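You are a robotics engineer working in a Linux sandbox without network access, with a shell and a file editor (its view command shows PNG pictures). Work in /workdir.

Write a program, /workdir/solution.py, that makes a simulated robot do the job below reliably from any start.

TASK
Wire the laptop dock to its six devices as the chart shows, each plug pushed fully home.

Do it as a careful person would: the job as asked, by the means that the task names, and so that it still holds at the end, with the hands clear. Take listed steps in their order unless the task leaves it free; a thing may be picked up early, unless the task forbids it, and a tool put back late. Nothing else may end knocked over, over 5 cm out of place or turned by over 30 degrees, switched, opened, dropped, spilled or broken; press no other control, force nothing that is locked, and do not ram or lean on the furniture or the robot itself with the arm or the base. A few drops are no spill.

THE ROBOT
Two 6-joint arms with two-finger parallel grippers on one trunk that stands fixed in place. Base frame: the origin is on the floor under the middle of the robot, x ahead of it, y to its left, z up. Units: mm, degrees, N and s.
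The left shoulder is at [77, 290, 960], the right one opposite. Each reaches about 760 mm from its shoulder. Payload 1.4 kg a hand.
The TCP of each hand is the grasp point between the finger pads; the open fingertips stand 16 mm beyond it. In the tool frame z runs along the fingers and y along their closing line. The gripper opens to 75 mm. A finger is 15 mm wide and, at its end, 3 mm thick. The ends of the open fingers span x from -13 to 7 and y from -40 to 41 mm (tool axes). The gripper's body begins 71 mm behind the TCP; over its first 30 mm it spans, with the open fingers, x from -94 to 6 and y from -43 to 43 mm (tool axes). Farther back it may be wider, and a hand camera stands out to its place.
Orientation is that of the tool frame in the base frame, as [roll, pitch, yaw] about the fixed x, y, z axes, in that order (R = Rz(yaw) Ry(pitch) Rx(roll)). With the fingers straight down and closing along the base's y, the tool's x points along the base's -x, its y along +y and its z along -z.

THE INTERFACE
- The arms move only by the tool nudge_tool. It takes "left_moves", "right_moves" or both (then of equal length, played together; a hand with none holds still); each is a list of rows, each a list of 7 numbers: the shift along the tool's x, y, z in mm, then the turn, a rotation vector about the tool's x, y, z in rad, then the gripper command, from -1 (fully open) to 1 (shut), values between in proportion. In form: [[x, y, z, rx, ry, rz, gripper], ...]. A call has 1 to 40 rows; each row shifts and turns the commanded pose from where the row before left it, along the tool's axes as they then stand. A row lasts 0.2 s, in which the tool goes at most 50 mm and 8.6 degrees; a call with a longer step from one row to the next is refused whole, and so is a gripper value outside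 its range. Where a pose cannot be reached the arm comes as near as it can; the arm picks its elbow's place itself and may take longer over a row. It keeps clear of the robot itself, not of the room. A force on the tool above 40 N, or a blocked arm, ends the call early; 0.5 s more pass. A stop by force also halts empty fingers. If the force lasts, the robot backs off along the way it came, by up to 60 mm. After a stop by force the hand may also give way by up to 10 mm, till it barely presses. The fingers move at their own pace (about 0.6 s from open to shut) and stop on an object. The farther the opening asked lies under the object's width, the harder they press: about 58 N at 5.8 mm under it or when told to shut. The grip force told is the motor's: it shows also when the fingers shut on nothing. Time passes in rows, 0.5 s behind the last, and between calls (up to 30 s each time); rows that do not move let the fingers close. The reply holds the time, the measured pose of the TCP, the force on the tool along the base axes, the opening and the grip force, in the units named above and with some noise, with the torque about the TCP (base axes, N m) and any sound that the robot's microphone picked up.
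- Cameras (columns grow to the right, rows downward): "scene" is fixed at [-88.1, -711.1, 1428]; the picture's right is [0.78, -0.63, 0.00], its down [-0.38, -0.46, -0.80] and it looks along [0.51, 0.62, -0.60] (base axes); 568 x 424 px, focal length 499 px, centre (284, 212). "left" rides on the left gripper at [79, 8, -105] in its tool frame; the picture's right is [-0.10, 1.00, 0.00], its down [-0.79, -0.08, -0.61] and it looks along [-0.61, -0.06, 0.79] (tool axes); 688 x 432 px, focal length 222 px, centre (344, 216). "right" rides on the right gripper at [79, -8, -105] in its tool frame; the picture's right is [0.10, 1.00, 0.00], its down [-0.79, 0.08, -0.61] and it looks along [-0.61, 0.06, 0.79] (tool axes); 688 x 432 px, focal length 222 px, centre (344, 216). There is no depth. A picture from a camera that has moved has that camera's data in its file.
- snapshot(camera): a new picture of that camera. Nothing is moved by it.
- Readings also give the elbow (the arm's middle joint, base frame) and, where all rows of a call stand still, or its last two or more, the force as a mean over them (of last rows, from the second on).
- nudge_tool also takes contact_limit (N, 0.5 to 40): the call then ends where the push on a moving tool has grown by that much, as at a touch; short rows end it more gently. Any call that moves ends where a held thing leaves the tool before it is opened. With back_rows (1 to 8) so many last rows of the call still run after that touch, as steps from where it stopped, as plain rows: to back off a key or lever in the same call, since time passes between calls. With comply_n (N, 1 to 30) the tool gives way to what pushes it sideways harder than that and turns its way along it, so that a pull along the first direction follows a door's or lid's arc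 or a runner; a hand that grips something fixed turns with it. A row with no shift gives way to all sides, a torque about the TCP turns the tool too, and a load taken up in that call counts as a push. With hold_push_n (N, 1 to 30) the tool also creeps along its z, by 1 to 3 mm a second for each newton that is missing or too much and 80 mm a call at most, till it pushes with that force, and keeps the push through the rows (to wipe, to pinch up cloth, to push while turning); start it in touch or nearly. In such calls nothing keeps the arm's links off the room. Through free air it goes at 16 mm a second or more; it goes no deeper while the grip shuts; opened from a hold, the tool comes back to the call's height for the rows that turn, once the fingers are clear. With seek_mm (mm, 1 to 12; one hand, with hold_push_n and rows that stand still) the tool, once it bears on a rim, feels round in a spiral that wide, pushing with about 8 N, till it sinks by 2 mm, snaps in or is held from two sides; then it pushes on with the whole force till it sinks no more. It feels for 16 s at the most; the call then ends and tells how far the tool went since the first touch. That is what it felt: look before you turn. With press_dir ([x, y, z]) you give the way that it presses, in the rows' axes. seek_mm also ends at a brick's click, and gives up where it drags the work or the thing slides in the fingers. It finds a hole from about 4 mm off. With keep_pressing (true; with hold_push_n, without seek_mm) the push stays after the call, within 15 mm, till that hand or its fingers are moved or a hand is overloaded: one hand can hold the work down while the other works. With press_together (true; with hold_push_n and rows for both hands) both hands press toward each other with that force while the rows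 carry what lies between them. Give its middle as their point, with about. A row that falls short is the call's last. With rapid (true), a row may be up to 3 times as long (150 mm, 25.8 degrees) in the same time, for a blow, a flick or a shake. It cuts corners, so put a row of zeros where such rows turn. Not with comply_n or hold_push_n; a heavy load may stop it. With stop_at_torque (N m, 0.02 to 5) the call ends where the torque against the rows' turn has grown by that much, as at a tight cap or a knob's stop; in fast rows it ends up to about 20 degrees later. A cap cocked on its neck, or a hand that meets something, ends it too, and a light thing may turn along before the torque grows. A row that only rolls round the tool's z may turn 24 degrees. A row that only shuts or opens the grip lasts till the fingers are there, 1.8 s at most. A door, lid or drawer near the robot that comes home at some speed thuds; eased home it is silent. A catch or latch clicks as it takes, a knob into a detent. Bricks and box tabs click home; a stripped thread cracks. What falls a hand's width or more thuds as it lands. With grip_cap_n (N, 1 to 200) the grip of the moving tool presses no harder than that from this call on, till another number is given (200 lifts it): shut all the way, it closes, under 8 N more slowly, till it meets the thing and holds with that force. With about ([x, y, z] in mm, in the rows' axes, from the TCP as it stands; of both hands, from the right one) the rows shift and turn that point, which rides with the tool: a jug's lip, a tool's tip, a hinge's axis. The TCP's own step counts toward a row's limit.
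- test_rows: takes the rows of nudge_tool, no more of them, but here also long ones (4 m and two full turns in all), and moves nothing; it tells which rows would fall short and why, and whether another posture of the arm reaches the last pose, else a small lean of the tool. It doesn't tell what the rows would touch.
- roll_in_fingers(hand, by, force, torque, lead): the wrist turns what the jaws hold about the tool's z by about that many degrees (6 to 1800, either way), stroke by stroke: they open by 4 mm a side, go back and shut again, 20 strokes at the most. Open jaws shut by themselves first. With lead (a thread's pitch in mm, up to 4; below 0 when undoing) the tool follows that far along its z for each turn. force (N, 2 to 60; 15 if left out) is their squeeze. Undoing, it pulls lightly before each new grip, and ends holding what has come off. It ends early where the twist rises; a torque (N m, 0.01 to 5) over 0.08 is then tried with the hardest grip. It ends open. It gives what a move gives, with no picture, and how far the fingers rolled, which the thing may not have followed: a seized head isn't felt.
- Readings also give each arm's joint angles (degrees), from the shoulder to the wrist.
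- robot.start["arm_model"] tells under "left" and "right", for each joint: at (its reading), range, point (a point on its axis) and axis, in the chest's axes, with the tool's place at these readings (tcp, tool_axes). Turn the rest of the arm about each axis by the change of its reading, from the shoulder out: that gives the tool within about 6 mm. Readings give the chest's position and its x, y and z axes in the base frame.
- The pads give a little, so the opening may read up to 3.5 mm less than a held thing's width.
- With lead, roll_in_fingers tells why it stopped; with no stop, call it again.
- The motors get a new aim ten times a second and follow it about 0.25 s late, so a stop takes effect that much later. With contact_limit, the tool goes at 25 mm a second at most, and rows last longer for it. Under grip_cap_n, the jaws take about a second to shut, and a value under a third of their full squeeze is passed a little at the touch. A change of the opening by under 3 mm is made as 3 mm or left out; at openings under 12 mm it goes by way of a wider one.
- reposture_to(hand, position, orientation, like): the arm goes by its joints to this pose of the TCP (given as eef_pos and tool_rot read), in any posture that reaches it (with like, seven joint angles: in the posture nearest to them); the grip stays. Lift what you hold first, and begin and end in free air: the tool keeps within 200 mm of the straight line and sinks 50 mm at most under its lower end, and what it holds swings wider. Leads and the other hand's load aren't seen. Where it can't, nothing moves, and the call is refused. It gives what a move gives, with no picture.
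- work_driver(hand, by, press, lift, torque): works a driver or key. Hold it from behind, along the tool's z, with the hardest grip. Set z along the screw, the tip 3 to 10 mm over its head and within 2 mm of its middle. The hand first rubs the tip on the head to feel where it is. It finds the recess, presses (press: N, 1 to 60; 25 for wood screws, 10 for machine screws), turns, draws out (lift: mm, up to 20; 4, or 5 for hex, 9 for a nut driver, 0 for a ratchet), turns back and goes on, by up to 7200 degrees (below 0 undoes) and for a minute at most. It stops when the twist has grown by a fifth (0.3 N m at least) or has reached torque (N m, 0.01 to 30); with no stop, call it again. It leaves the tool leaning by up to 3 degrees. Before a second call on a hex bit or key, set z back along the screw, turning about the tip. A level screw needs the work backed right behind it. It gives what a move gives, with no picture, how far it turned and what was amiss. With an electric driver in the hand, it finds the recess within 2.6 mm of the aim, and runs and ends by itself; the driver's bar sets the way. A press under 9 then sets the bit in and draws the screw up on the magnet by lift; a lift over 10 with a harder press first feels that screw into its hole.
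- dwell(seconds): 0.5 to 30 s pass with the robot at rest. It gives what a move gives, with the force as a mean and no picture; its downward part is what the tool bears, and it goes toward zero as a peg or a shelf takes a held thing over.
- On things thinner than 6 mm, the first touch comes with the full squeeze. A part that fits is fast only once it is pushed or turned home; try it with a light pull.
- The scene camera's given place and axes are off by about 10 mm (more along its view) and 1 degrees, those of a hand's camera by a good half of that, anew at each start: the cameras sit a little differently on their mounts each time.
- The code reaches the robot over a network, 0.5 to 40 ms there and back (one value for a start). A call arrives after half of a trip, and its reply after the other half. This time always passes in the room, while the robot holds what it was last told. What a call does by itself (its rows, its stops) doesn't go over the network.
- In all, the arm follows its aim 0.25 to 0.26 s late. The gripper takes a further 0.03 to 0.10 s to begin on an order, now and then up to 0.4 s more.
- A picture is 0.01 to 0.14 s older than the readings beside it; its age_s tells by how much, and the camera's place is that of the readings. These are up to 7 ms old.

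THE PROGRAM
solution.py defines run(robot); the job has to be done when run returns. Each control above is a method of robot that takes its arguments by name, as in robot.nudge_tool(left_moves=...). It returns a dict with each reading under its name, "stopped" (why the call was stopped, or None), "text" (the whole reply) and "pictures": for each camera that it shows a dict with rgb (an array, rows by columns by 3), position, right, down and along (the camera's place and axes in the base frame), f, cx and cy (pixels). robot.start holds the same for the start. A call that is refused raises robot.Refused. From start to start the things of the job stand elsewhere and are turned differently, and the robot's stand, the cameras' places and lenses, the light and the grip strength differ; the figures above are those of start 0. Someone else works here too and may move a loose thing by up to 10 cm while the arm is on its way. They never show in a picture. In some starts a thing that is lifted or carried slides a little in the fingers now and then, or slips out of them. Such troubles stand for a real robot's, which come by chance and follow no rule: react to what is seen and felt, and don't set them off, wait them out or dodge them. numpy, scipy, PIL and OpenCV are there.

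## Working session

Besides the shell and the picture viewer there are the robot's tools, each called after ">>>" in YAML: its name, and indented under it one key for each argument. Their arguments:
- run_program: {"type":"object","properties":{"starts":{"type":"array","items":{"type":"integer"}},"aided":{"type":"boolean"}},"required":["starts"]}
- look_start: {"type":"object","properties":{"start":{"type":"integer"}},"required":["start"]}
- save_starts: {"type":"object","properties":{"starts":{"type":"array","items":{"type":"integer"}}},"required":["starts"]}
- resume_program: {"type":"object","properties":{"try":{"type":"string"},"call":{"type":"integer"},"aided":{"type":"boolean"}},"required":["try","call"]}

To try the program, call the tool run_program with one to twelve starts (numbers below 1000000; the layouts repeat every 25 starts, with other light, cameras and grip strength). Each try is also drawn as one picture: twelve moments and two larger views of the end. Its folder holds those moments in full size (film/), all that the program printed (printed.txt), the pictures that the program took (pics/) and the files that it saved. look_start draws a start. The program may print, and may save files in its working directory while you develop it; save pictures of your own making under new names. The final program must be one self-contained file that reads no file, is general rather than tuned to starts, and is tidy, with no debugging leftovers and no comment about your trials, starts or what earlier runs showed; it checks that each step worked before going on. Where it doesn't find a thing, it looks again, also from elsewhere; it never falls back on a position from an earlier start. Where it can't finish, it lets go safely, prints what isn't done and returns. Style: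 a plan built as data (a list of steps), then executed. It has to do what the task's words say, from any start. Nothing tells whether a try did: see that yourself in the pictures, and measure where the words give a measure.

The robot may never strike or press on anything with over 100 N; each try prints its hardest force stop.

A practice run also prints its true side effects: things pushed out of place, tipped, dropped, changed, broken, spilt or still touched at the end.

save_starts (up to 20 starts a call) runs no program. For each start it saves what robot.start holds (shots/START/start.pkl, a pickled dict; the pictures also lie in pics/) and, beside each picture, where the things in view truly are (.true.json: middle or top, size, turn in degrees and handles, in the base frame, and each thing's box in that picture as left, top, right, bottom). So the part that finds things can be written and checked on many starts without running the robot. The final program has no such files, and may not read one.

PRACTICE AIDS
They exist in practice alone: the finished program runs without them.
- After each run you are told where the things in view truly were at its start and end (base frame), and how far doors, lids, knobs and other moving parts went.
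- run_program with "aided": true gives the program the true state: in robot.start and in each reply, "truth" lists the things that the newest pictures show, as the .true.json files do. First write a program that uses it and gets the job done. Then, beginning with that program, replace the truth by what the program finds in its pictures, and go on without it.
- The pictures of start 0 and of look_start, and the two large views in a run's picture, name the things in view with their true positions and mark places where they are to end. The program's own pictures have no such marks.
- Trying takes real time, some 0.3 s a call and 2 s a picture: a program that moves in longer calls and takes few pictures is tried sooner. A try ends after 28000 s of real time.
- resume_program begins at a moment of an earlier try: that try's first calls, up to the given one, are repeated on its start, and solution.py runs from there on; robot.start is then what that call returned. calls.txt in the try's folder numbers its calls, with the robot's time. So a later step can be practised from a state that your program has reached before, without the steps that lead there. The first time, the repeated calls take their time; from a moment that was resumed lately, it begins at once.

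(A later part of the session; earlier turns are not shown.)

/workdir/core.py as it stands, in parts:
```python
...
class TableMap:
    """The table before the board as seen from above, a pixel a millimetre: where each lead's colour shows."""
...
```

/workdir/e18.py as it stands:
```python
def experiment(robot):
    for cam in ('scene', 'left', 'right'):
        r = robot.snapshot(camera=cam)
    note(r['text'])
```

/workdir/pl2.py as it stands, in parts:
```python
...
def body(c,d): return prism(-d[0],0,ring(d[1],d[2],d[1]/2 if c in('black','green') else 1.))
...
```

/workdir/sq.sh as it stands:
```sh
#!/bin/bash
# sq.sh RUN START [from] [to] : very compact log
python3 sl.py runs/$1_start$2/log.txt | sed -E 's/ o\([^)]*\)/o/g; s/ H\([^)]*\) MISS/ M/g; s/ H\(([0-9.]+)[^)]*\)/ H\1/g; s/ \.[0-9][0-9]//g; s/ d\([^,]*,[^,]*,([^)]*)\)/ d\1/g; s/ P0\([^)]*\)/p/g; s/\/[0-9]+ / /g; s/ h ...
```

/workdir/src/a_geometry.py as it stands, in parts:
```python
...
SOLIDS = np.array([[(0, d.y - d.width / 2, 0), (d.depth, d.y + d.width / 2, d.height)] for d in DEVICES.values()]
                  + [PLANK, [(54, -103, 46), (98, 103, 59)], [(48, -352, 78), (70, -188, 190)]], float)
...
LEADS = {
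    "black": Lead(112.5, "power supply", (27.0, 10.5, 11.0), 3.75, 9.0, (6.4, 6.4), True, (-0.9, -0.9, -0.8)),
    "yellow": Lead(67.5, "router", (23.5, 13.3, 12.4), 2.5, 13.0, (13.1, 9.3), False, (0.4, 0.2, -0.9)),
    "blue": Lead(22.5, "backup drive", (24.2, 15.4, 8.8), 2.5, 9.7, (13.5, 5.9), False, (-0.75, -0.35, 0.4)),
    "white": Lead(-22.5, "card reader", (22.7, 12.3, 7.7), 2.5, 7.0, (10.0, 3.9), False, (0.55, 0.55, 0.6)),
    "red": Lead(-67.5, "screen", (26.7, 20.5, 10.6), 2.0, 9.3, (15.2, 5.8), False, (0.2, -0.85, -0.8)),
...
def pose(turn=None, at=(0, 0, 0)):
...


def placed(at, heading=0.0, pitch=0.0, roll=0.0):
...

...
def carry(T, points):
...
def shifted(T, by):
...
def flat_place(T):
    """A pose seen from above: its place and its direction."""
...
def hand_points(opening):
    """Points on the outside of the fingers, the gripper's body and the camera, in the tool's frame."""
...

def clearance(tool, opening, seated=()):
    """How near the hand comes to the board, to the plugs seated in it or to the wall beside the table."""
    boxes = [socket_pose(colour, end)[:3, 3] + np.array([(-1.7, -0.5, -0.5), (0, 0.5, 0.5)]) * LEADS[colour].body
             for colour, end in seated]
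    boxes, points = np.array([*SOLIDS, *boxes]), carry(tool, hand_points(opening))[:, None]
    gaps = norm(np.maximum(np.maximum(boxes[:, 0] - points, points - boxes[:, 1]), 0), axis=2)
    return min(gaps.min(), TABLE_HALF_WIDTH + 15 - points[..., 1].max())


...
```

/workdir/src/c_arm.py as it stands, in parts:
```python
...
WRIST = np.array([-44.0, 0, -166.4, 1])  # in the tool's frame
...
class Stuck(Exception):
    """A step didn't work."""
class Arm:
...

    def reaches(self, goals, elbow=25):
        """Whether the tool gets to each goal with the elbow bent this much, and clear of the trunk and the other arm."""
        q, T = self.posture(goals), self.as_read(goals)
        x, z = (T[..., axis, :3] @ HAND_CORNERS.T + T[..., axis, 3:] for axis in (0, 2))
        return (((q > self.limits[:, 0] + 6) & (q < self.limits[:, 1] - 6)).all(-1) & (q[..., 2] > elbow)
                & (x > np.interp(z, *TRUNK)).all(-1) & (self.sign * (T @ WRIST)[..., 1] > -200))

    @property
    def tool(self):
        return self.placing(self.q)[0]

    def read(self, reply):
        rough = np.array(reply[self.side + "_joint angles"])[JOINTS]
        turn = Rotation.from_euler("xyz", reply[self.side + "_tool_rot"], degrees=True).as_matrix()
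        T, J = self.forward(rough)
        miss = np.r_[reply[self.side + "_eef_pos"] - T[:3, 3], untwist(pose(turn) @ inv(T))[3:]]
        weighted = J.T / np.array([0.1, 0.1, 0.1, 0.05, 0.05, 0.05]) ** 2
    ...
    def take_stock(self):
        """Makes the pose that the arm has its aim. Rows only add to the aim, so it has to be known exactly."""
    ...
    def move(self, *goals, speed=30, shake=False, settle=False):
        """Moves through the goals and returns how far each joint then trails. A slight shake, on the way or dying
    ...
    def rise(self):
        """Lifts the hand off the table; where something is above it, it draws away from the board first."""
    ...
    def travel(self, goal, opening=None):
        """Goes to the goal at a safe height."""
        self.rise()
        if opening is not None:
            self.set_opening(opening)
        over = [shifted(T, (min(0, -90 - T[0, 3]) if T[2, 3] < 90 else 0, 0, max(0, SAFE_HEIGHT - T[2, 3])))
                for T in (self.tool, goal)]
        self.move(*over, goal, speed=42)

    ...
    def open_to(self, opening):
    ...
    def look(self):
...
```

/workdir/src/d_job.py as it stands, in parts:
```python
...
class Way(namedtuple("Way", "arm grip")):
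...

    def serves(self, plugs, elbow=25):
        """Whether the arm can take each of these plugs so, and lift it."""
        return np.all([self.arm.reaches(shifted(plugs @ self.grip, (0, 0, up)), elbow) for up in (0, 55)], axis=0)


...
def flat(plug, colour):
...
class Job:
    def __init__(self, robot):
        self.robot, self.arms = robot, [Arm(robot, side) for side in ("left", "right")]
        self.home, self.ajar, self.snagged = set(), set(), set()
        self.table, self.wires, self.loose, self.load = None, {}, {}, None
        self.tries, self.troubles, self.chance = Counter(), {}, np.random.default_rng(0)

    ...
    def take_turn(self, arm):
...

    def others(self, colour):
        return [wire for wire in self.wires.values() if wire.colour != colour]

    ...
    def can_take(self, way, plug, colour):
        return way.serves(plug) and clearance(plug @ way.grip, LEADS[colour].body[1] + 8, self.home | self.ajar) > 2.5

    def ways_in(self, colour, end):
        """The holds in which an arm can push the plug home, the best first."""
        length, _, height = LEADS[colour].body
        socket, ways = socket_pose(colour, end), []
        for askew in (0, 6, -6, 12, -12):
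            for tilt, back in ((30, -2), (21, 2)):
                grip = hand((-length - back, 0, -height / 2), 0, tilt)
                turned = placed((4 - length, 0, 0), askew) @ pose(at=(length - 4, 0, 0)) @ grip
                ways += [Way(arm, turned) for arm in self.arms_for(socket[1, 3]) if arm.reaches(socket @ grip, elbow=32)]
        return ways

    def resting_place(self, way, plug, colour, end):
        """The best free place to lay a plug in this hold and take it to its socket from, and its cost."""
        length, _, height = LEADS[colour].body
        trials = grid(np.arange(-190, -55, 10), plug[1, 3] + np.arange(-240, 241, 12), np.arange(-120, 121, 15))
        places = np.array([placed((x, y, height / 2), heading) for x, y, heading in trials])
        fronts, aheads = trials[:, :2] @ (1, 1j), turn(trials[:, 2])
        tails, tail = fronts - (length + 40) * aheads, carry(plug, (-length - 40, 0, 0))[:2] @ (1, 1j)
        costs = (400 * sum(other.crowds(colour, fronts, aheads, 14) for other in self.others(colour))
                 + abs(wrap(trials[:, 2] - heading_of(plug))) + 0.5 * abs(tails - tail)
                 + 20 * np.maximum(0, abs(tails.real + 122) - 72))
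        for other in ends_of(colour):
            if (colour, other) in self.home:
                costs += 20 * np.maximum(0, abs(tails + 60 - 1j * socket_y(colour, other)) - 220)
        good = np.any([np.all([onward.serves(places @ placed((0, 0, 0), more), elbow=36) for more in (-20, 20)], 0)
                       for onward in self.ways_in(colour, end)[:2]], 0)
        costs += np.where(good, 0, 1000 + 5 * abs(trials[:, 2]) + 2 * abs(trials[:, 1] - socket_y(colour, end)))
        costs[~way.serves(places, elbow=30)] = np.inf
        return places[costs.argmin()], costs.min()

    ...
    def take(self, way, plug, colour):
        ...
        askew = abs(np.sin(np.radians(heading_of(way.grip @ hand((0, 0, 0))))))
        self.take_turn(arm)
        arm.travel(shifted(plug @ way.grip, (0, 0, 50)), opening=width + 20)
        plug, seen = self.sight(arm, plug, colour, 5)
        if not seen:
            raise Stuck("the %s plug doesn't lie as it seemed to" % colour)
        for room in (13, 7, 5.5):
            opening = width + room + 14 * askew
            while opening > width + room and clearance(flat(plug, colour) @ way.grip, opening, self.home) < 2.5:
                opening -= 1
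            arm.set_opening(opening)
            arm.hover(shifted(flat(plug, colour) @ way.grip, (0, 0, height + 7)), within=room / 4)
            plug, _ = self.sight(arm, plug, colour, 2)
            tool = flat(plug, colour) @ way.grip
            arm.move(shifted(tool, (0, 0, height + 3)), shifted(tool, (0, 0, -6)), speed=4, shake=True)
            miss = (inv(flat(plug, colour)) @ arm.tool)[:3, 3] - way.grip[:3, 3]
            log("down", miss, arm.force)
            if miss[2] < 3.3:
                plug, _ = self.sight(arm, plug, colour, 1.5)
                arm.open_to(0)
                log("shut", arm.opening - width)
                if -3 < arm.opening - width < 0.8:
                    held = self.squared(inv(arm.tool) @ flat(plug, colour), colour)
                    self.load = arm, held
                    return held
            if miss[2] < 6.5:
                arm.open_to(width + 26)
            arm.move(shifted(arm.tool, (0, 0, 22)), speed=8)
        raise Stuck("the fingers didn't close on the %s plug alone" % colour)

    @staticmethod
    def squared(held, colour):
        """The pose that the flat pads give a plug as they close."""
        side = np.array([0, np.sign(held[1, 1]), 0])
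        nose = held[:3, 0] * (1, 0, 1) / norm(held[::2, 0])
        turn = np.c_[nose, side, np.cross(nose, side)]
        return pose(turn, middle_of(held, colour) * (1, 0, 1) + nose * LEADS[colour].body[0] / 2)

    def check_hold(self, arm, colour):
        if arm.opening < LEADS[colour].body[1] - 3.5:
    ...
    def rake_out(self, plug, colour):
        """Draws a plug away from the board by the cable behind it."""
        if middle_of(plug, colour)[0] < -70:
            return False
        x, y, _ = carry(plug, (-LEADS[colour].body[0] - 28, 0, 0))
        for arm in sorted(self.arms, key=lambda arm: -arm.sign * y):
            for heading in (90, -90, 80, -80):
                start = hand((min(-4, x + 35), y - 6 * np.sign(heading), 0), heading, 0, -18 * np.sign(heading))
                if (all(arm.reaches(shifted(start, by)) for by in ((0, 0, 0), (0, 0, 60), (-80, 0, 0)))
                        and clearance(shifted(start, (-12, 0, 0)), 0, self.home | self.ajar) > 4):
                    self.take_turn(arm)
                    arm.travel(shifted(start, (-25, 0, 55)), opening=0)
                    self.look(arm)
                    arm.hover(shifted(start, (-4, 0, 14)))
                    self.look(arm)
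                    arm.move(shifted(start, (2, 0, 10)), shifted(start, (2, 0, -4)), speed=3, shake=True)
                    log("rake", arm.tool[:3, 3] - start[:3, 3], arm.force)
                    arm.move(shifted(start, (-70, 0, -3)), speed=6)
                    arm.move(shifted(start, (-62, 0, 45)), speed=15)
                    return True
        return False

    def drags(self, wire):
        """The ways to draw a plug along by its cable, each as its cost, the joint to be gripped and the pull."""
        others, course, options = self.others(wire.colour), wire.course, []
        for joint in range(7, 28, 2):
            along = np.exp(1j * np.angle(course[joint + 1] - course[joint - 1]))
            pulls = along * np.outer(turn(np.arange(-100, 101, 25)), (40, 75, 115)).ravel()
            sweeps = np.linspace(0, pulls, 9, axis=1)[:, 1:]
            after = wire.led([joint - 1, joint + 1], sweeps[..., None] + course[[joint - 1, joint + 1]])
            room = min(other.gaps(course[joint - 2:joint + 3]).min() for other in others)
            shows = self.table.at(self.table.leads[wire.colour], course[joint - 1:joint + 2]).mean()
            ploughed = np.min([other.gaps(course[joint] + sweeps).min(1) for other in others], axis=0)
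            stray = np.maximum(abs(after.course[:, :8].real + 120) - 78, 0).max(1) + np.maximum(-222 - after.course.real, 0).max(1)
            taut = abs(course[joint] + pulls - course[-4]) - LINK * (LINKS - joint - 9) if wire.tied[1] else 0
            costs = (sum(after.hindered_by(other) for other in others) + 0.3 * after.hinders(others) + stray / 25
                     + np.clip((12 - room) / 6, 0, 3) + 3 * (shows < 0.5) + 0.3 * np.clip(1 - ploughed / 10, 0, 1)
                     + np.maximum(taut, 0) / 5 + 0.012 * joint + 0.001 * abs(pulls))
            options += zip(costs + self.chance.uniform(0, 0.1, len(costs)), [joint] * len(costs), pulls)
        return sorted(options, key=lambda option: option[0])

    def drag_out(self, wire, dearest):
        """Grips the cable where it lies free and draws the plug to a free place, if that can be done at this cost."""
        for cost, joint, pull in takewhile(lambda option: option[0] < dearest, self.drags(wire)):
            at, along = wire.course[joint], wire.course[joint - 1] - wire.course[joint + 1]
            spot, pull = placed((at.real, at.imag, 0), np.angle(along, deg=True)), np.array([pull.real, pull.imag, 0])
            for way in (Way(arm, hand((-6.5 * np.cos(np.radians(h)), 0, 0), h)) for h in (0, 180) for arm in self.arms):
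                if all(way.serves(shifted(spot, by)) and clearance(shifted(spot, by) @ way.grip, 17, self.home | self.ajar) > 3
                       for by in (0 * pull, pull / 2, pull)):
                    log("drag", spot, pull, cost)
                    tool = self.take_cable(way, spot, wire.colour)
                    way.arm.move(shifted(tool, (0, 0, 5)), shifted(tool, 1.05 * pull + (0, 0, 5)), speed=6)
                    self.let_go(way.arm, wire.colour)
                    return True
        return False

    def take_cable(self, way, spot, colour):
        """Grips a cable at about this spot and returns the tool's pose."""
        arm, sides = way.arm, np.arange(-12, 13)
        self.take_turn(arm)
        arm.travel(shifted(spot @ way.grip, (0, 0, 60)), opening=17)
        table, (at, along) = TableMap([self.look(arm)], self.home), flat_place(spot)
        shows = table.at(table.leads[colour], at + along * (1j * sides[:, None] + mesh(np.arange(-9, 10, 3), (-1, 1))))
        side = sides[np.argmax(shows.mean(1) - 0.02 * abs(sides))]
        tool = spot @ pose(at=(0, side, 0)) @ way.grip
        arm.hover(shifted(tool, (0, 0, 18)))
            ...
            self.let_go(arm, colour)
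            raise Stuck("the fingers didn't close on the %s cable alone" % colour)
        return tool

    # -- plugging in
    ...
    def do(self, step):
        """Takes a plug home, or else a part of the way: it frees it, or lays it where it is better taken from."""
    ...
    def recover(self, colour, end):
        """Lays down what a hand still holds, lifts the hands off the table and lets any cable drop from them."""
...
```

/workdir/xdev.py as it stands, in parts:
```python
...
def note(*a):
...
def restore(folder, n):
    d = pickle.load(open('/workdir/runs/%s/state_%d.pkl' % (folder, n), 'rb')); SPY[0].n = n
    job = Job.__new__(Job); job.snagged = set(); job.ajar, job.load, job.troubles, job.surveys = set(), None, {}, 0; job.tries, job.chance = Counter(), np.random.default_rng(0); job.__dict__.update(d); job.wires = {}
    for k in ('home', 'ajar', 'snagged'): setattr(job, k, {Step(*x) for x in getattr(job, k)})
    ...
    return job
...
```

View /workdir/v/a.png

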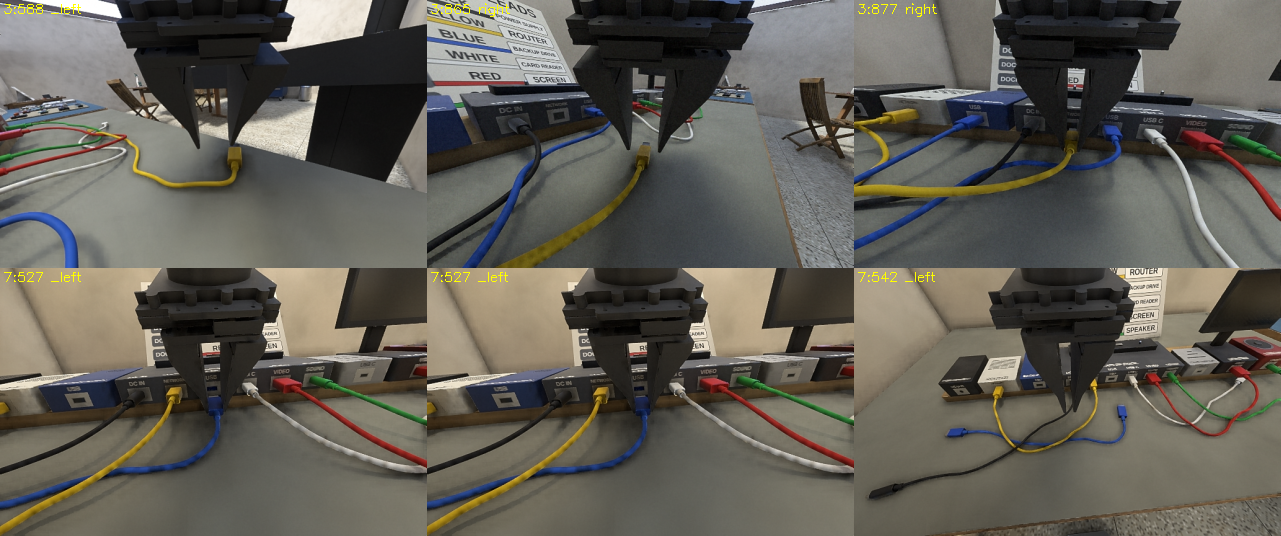

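```bash
cd /workdir && python3 - <<'E'
import re
s=open('src/a_geometry.py').read()
s=s.replace('''def clearance(tool, opening, seated=()):
    """How near the hand comes to the board, to the plugs seated in it or to the wall beside the table."""''','''def room_round(points, seated):
    """How near the points come to the board, to the plugs seated in it or to the wall beside the table."""''')
s=s.replace("np.array([*SOLIDS, *boxes]), carry(tool, hand_points(opening))[:, None]","np.array([*SOLIDS, *boxes]), points[:, None]")
open('src/a_geometry.py','w').write(s)

s=open('src/c_arm.py').read()
s=s.replace("def reaches(self, goals, elbow=25):","def reaches(self, goals, elbow=38):")
s=s.replace('''    @property
    def tool(self):''','''    def clearance(self, tool, opening, seated):
        """The room round the hand and round the wrist's motor, which stands out ahead of the arm."""
        wrist = (tool @ WRIST)[:3]
        ahead = np.cross(tool[:3, 2], np.cross((0, 0, 1), wrist - carry(self.to_board, self.pivots[0])))
        motor = wrist + np.outer((0, 40, 75), ahead / norm(ahead))
        return min(room_round(carry(tool, hand_points(opening)), seated), room_round(motor, seated) - 44)

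    @property
    def tool(self):''')
s=s.replace('''        self.rise()
        if opening is not None:''','''        self.rise()
        self.take_stock()
        if opening is not None:''')
open('src/c_arm.py','w').write(s)

s=open('src/d_job.py').read()
s=s.replace("def serves(self, plugs, elbow=25):","def serves(self, plugs, elbow=38):")
s=s.replace("elbow=32)]","elbow=40)]").replace("elbow=36) for more","elbow=48) for more").replace("places, elbow=30)","places, elbow=42)")
s=s.replace("self.tries, self.troubles, self.chance = Counter(), {}, np.random.default_rng(0)","self.tries, self.troubles, self.missed_spots = Counter(), {}, []")
s=s.replace('''    def others(self, colour):''','''    def clearance(self, way, plug, opening):
        return way.arm.clearance(plug @ way.grip, opening, self.home | self.ajar)

    def others(self, colour):''')
s=s.replace("clearance(plug @ way.grip, LEADS[colour].body[1] + 8, self.home | self.ajar) > 2.5","self.clearance(way, plug, LEADS[colour].body[1] + 8) > 2.5")
s=s.replace("clearance(flat(plug, colour) @ way.grip, opening, self.home) < 2.5","self.clearance(way, flat(plug, colour), opening) < 2.5")
s=s.replace("and clearance(shifted(start, (-12, 0, 0)), 0,","and arm.clearance(shifted(start, (-12, 0, 0)), 0,")
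s=s.replace('''                if all(way.serves(shifted(spot, by)) and clearance(shifted(spot, by) @ way.grip, 17, self.home | self.ajar) > 3
                       for by in (0 * pull, pull / 2, pull)):''','''                stops = [shifted(spot, part * pull) for part in (0, 0.5, 1)]
                if all(way.serves(stop) and self.clearance(way, stop, 17) > 8 for stop in stops):''')
s=s.replace('''+ np.maximum(taut, 0) / 5 + 0.012 * joint + 0.001 * abs(pulls))
            options += zip(costs + self.chance.uniform(0, 0.1, len(costs)), [joint] * len(costs), pulls)''','''+ 0.5 * sum(abs(course[joint] - spot) < 25 for spot in self.missed_spots)
                     + np.maximum(taut, 0) / 5 + 0.012 * joint + 0.001 * abs(pulls))
            options += zip(costs, [joint] * len(costs), pulls)''')
s=s.replace('''        arm, sides = way.arm, np.arange(-12, 13)
        self.take_turn(arm)
        arm.travel(shifted(spot @ way.grip, (0, 0, 60)), opening=17)
        table, (at, along) = TableMap([self.look(arm)], self.home), flat_place(spot)
''','''        arm, sides, (at, along) = way.arm, np.arange(-12, 13), flat_place(spot)
        self.missed_spots.append(at)
        self.take_turn(arm)
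        arm.travel(shifted(spot @ way.grip, (0, 0, 60)), opening=17)
        table = TableMap([self.look(arm)], self.home)
''')
s=s.replace('''cable alone" % colour)
        return tool''','''cable alone" % colour)
        self.missed_spots.pop()
        return tool''')
s=s.replace('''                if -3 < arm.opening - width < 0.8:
''','''                if not LEADS[colour].round and height - 2.5 < arm.opening < width - 1.6:
                    self.tip_over(way, flat(plug, colour), colour)
                    raise Stuck("the %s plug lay on its side" % colour)
                if -3 < arm.opening - width < 0.8:
''')
s=s.replace('''    @staticmethod
    def squared(''','''    def tip_over(self, way, plug, colour):
        """Rolls a gripped plug over and lets it go, each time the other way round if there is room."""
        arm, self.roll = way.arm, -self.roll
        for rolled in (shifted(plug, (0, 0, 7)) @ placed((0, 0, 0), roll=roll) for roll in (self.roll, -self.roll)):
            if way.serves(rolled) and self.clearance(way, rolled, 25) > 10:
                arm.move(shifted(arm.tool, (0, 0, 12)), rolled @ way.grip, speed=8)
                break
        arm.open_to(arm.opening + 8)
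        arm.move(arm.tool @ pose(at=(0, 0, -35)), shifted(plug @ way.grip, (0, 0, 70)), speed=12)

    @staticmethod
    def squared(''')
s=s.replace("self.table, self.wires, self.loose, self.load = None, {}, {}, None","self.table, self.wires, self.loose, self.load, self.roll = None, {}, {}, None, 55")
open('src/d_job.py','w').write(s)
s=open('xdev.py').read()
s=s.replace("job.tries, job.chance = Counter(), np.random.default_rng(0)","job.tries, job.missed_spots, job.roll = Counter(), [], 55")
open('xdev.py','w').write(s)
open('e19.py','w').write('''
def experiment(robot):
    job = restore('026_start3', 858); job.tries.clear()
    for arm in job.arms: arm.read(robot.start)
    for k in range(3):
        plan = job.plan()
        if not plan: break
        try: job.do(plan[0])
        except Stuck as e: note('stuck', e); job.recover(*plan[0])
''')
E
grep -n "[^._]clearance(" src/*.py | grep -v "def "; python3 build.py xdev.py e19.py
```

```text
(no output)
```

>>> resume_program:
  try: "026_start3"
  call: 858

```text
start 3: the program ran to its end; ended at 1502 s after 82 calls; force stops 0; side effects: none; picture: runs/030_start3/film.png
truly, at the start (base frame, mm): black lead middle [431.0, 98.0, 744.0]; black plug middle [473.0, 281.0, 745.0], turned -11.0 degrees; black plug middle [372.0, -78.0, 745.0], turned 159.0 degrees; yellow lead middle [462.0, -441.0, 746.0]; yellow plug middle [444.0, -255.0, 746.0], turned 5.0 degrees; yellow plug middle [480.0, -627.0, 746.0], turned -177.0 degrees; blue lead middle [509.0, -11.0, 743.0]; blue plug middle [480.0, 174.0, 744.0], turned 9.0 degrees; blue plug middle [538.0, -196.0, 744.0], turned -171.0 degrees; white lead middle [460.0, -382.0, 744.0]; white plug middle [460.0, -197.0, 744.0], turned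 0.0 degrees; white plug middle [447.0, -565.0, 744.0], turned 174.0 degrees; red lead middle [409.0, 48.0, 743.0]; red plug middle [405.0, 233.0, 745.0], turned 1.0 degrees; red plug middle [413.0, -138.0, 745.0], turned -179.0 degrees; green lead middle [469.0, -491.0, 747.0]
truly, at the end (base frame, mm): black lead middle [469.0, 52.0, 754.0]; black plug middle [546.0, 175.0, 771.0], turned -89.0 degrees; black plug middle [546.0, -68.0, 771.0], turned -90.0 degrees; yellow lead middle [452.0, 10.0, 759.0]; yellow plug middle [549.0, 92.0, 771.0], turned 89.0 degrees; yellow plug middle [455.0, -137.0, 748.0], turned 49.0 degrees; blue lead middle [473.0, -45.0, 760.0]; blue plug middle [547.0, 5.0, 771.0], turned -91.0 degrees; blue plug middle [547.0, -157.0, 771.0], turned -91.0 degrees; white lead middle [459.0, -269.0, 756.0]; white plug middle [547.0, -203.0, 771.0], turned -92.0 degrees; white plug middle [546.0, -365.0, 771.0], turned -90.0 degrees; red lead middle [469.0, -327.0, 761.0]; red plug middle [546.0, -248.0, 771.0], turned -91.0 degrees; red plug middle [545.0, -450.0, 771.0], turned -92.0 degrees; green lead middle [468.0, -409.0, 755.0]
```

```bash
cd /workdir && ./sq.sh 030 3 1 99 300; grep -A12 Traceback runs/030_start3/log.txt | tail -8
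```

```text
 S4 PLAN yel>d
[872 1407s] yellow dock: @(-116,32,-64) R sc1.3 hi0.0 d0.2 s-2.40 <stuck the yellow plug lay on its side> S4
[898 1444s] yellow dock: @(-107,34,-60) R sc1.3 hi0.0 d0. s-2.10 <stuck the yellow plug lay on its side> S4
[926 1481s] yellow dock: @(-101,35,-60) R sc1.3 hi0.0 d0.1 s-2.40 <stuck the yellow plug lay on its side>
[940 1502s] end
```

```bash
cd /workdir && ls && wc -l src/*.py && cat build.py && cat xdev.py
```

```text
ba.pkl
ba.py
ba2.pkl
ba2.py
base.py
board.py
build.py
core.py
dev.py
dl.py
dl2.py
e1.py
e10.py
e11.py
e12.py
e13.py
e14.py
e15.py
e16.py
e17.py
e18.py
e19.py
e2.py
e3.py
e4.py
e5.py
e6.py
e7.py
e8.py
e9.py
f1.py
f2.py
f3.py
fg.pkl
fg.py
k1.py
k2.py
kin.py
mont.py
pics
pl1.py
pl2.py
q1.py
runs
s1.py
s10.py
s11.py
s12.py
s13.py
s14.py
s15.py
s2.py
s3.py
s4.py
s5.py
s6.py
s7.py
s8.py
s9.py
shots
sl.py
solution.py
sq.sh
src
src_019
src_021
st.py
start0
survey.pkl
t1.py
t2.py
t3.py
t4.py
t5.py
u1.py
u2.py
u3.py
u4.py
u5.py
u6.py
u7.py
u8.py
v
vis0.py
vis1.py
w1.py
w2.py
w3.py
w4.py
w5.py
w6.py
w7.py
x1.py
x2.py
x3.py
x4.py
x5.py
xdev.py
  272 src/a_geometry.py
  310 src/b_view.py
  130 src/b_wires.py
  317 src/c_arm.py
  579 src/d_job.py
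 1608 total
import sys,glob
src=''.join(open(f).read() for f in sorted(glob.glob('/workdir/src/*.py')))
open('/workdir/core.py','w').write(src.rstrip()+'\n')
open('/workdir/solution.py','w').write(src.rstrip()+'\n'+''.join('\n\n'+open(f).read() for f in sys.argv[1:]))
import pickle, glob, copy, traceback, time
np.set_printoptions(precision=1, suppress=True, linewidth=200)
class Spy:
    def __init__(s, robot, n=0):
        s.r, s.n, s.start, s.Refused, s.t = robot, n, robot.start, robot.Refused, 0
    def __getattr__(s, k):
        f = getattr(s.r, k)
        def g(**kw):
            rep = f(**kw); s.n += 1; s.t = rep.get('time', s.t)
            if rep.get('truth'): s.truth = rep['truth']
            t = rep.get('text', '')
            rest = [l for l in t.split('\n') if l and not l.startswith(('left_', 'right_', 'chest', 'time', 'stops so far', 'left joints', 'right joints'))]
            if k == 'nudge_tool' and rest or rep.get('stopped') or 'heard' in t: note('   !', rest)
            return rep
        return g
VIEWS, OUT, SPY = open('log.pkl', 'wb'), open('log.txt', 'w') if __name__ != 'core' else None, [None]
def show(T):
    return '(%.1f %.1f %.1f | r%.1f p%.1f y%.1f)' % (*T[:3, 3], *Rotation.from_matrix(T[:3, :3]).as_euler('xyz', degrees=True))
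def note(*a):
    print('[%d %.0fs]' % (SPY[0].n, SPY[0].t), *a, file=OUT, flush=True)
def keep(tag, side, view, **kw):
    pickle.dump(dict(tag=tag, side=side, n=SPY[0].n, jpg=cv2.imencode('.jpg', np.clip(view.image, 0, 255).astype(np.uint8), [cv2.IMWRITE_JPEG_QUALITY, 96, cv2.IMWRITE_JPEG_SAMPLING_FACTOR, cv2.IMWRITE_JPEG_SAMPLING_FACTOR_444])[1], f=view.f, centre=view.centre, mount=view.mount, opening=view.opening, camera=view.camera, located=view.located, **kw), VIEWS)
def truth(arm, colour, P):
    T = SPY[0].__dict__.get('truth')
    T = [t for t in (T.get('things') if isinstance(T, dict) else T) or [] if t['name'] == colour + ' plug']
    if not T: return ''
    B = SPY[0].__dict__.setdefault('B', arm.to_board)
    t = min(T, key=lambda t: norm(carry(B, t['centre']) - P[:3, 3]))
    return 'TRUE %s y%s t%s' % (carry(B, t['centre']), t.get('yaw', 0) + 90, t.get('tilt'))
def log(tag, *a):
    if a and isinstance(a[0], Arm):
        arm, view, colour, P, fit = a; b = view.fit_of_board
        keep(tag, arm.side, view, P=P, colour=colour, tool=arm.tool)
        note(tag, colour, show(P), fit and 'share %.2f/%.0f d %s' % (fit.share, fit.count, fit.twist), 'board %.2f/%.0f %s' % (b.share, b.count, b.twist), 'open %.1f' % arm.opening, truth(arm, colour, P))
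    else:
        note(tag, *[show(x) if getattr(x, 'shape', 0) == (4, 4) else '%s %s' % (x.arm.side, show(x.grip @ hand((0, 0, 0)))) if isinstance(x, Way) else '%.2f' % x if isinstance(x, float) else ' '.join(s[0][:3] + '>' + ('d' if s[1] == 'dock' else 'V') for s in x) if isinstance(x, list) else x for x in a])
_init = TableMap.__init__
def init_(s, views, *a):
    _init(s, views, *a)
    for v in views: keep('survey', '', v, hidden=np.packbits(v.hidden))
    note('survey', ['%.2f' % v.fit_of_board.share for v in views])
TableMap.__init__ = init_
_connect = Job.do
def connect_(job, *a):
    d = dict(job.__dict__); d.pop('robot'); d['table'] = d['load'] = None; d['wires'] = {}; d['loose'] = {}; d['tries'] = Counter({tuple(k): v for k, v in d['tries'].items()})
    for k in ('home', 'ajar', 'snagged'): d[k] = {tuple(x) for x in d[k]}
    d['troubles'] = {}; d['arms'] = [{k: v for k, v in x.__dict__.items() if k not in ('robot', 'reply')} for x in job.arms]
    pickle.dump(d, open('state_%d.pkl' % SPY[0].n, 'wb')); note('=== STEP', *a[0])
    return _connect(job, *a)
Job.do = connect_
def restore(folder, n):
    d = pickle.load(open('/workdir/runs/%s/state_%d.pkl' % (folder, n), 'rb')); SPY[0].n = n
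    job = Job.__new__(Job); job.snagged = set(); job.ajar, job.load, job.troubles, job.surveys = set(), None, {}, 0; job.tries, job.missed_spots, job.roll = Counter(), [], 55; job.__dict__.update(d); job.wires = {}
    for k in ('home', 'ajar', 'snagged'): setattr(job, k, {Step(*x) for x in getattr(job, k)})
    job.robot = SPY[0]; job.arms = []
    for x in d['arms']:
        a = Arm.__new__(Arm); a.sounds = []; x.pop('heard', 0); a.__dict__.update(x); a.local = untwist(a.local) if a.local.ndim == 2 else a.local; a.robot = SPY[0]; job.arms.append(a)
    return job
_run = run
def run(robot):
    SPY[0] = Spy(robot)
    try: (globals().get('experiment') or _run)(SPY[0])
    except Exception: note(traceback.format_exc()); raise
    finally:
        VIEWS.close(); note('end')
```

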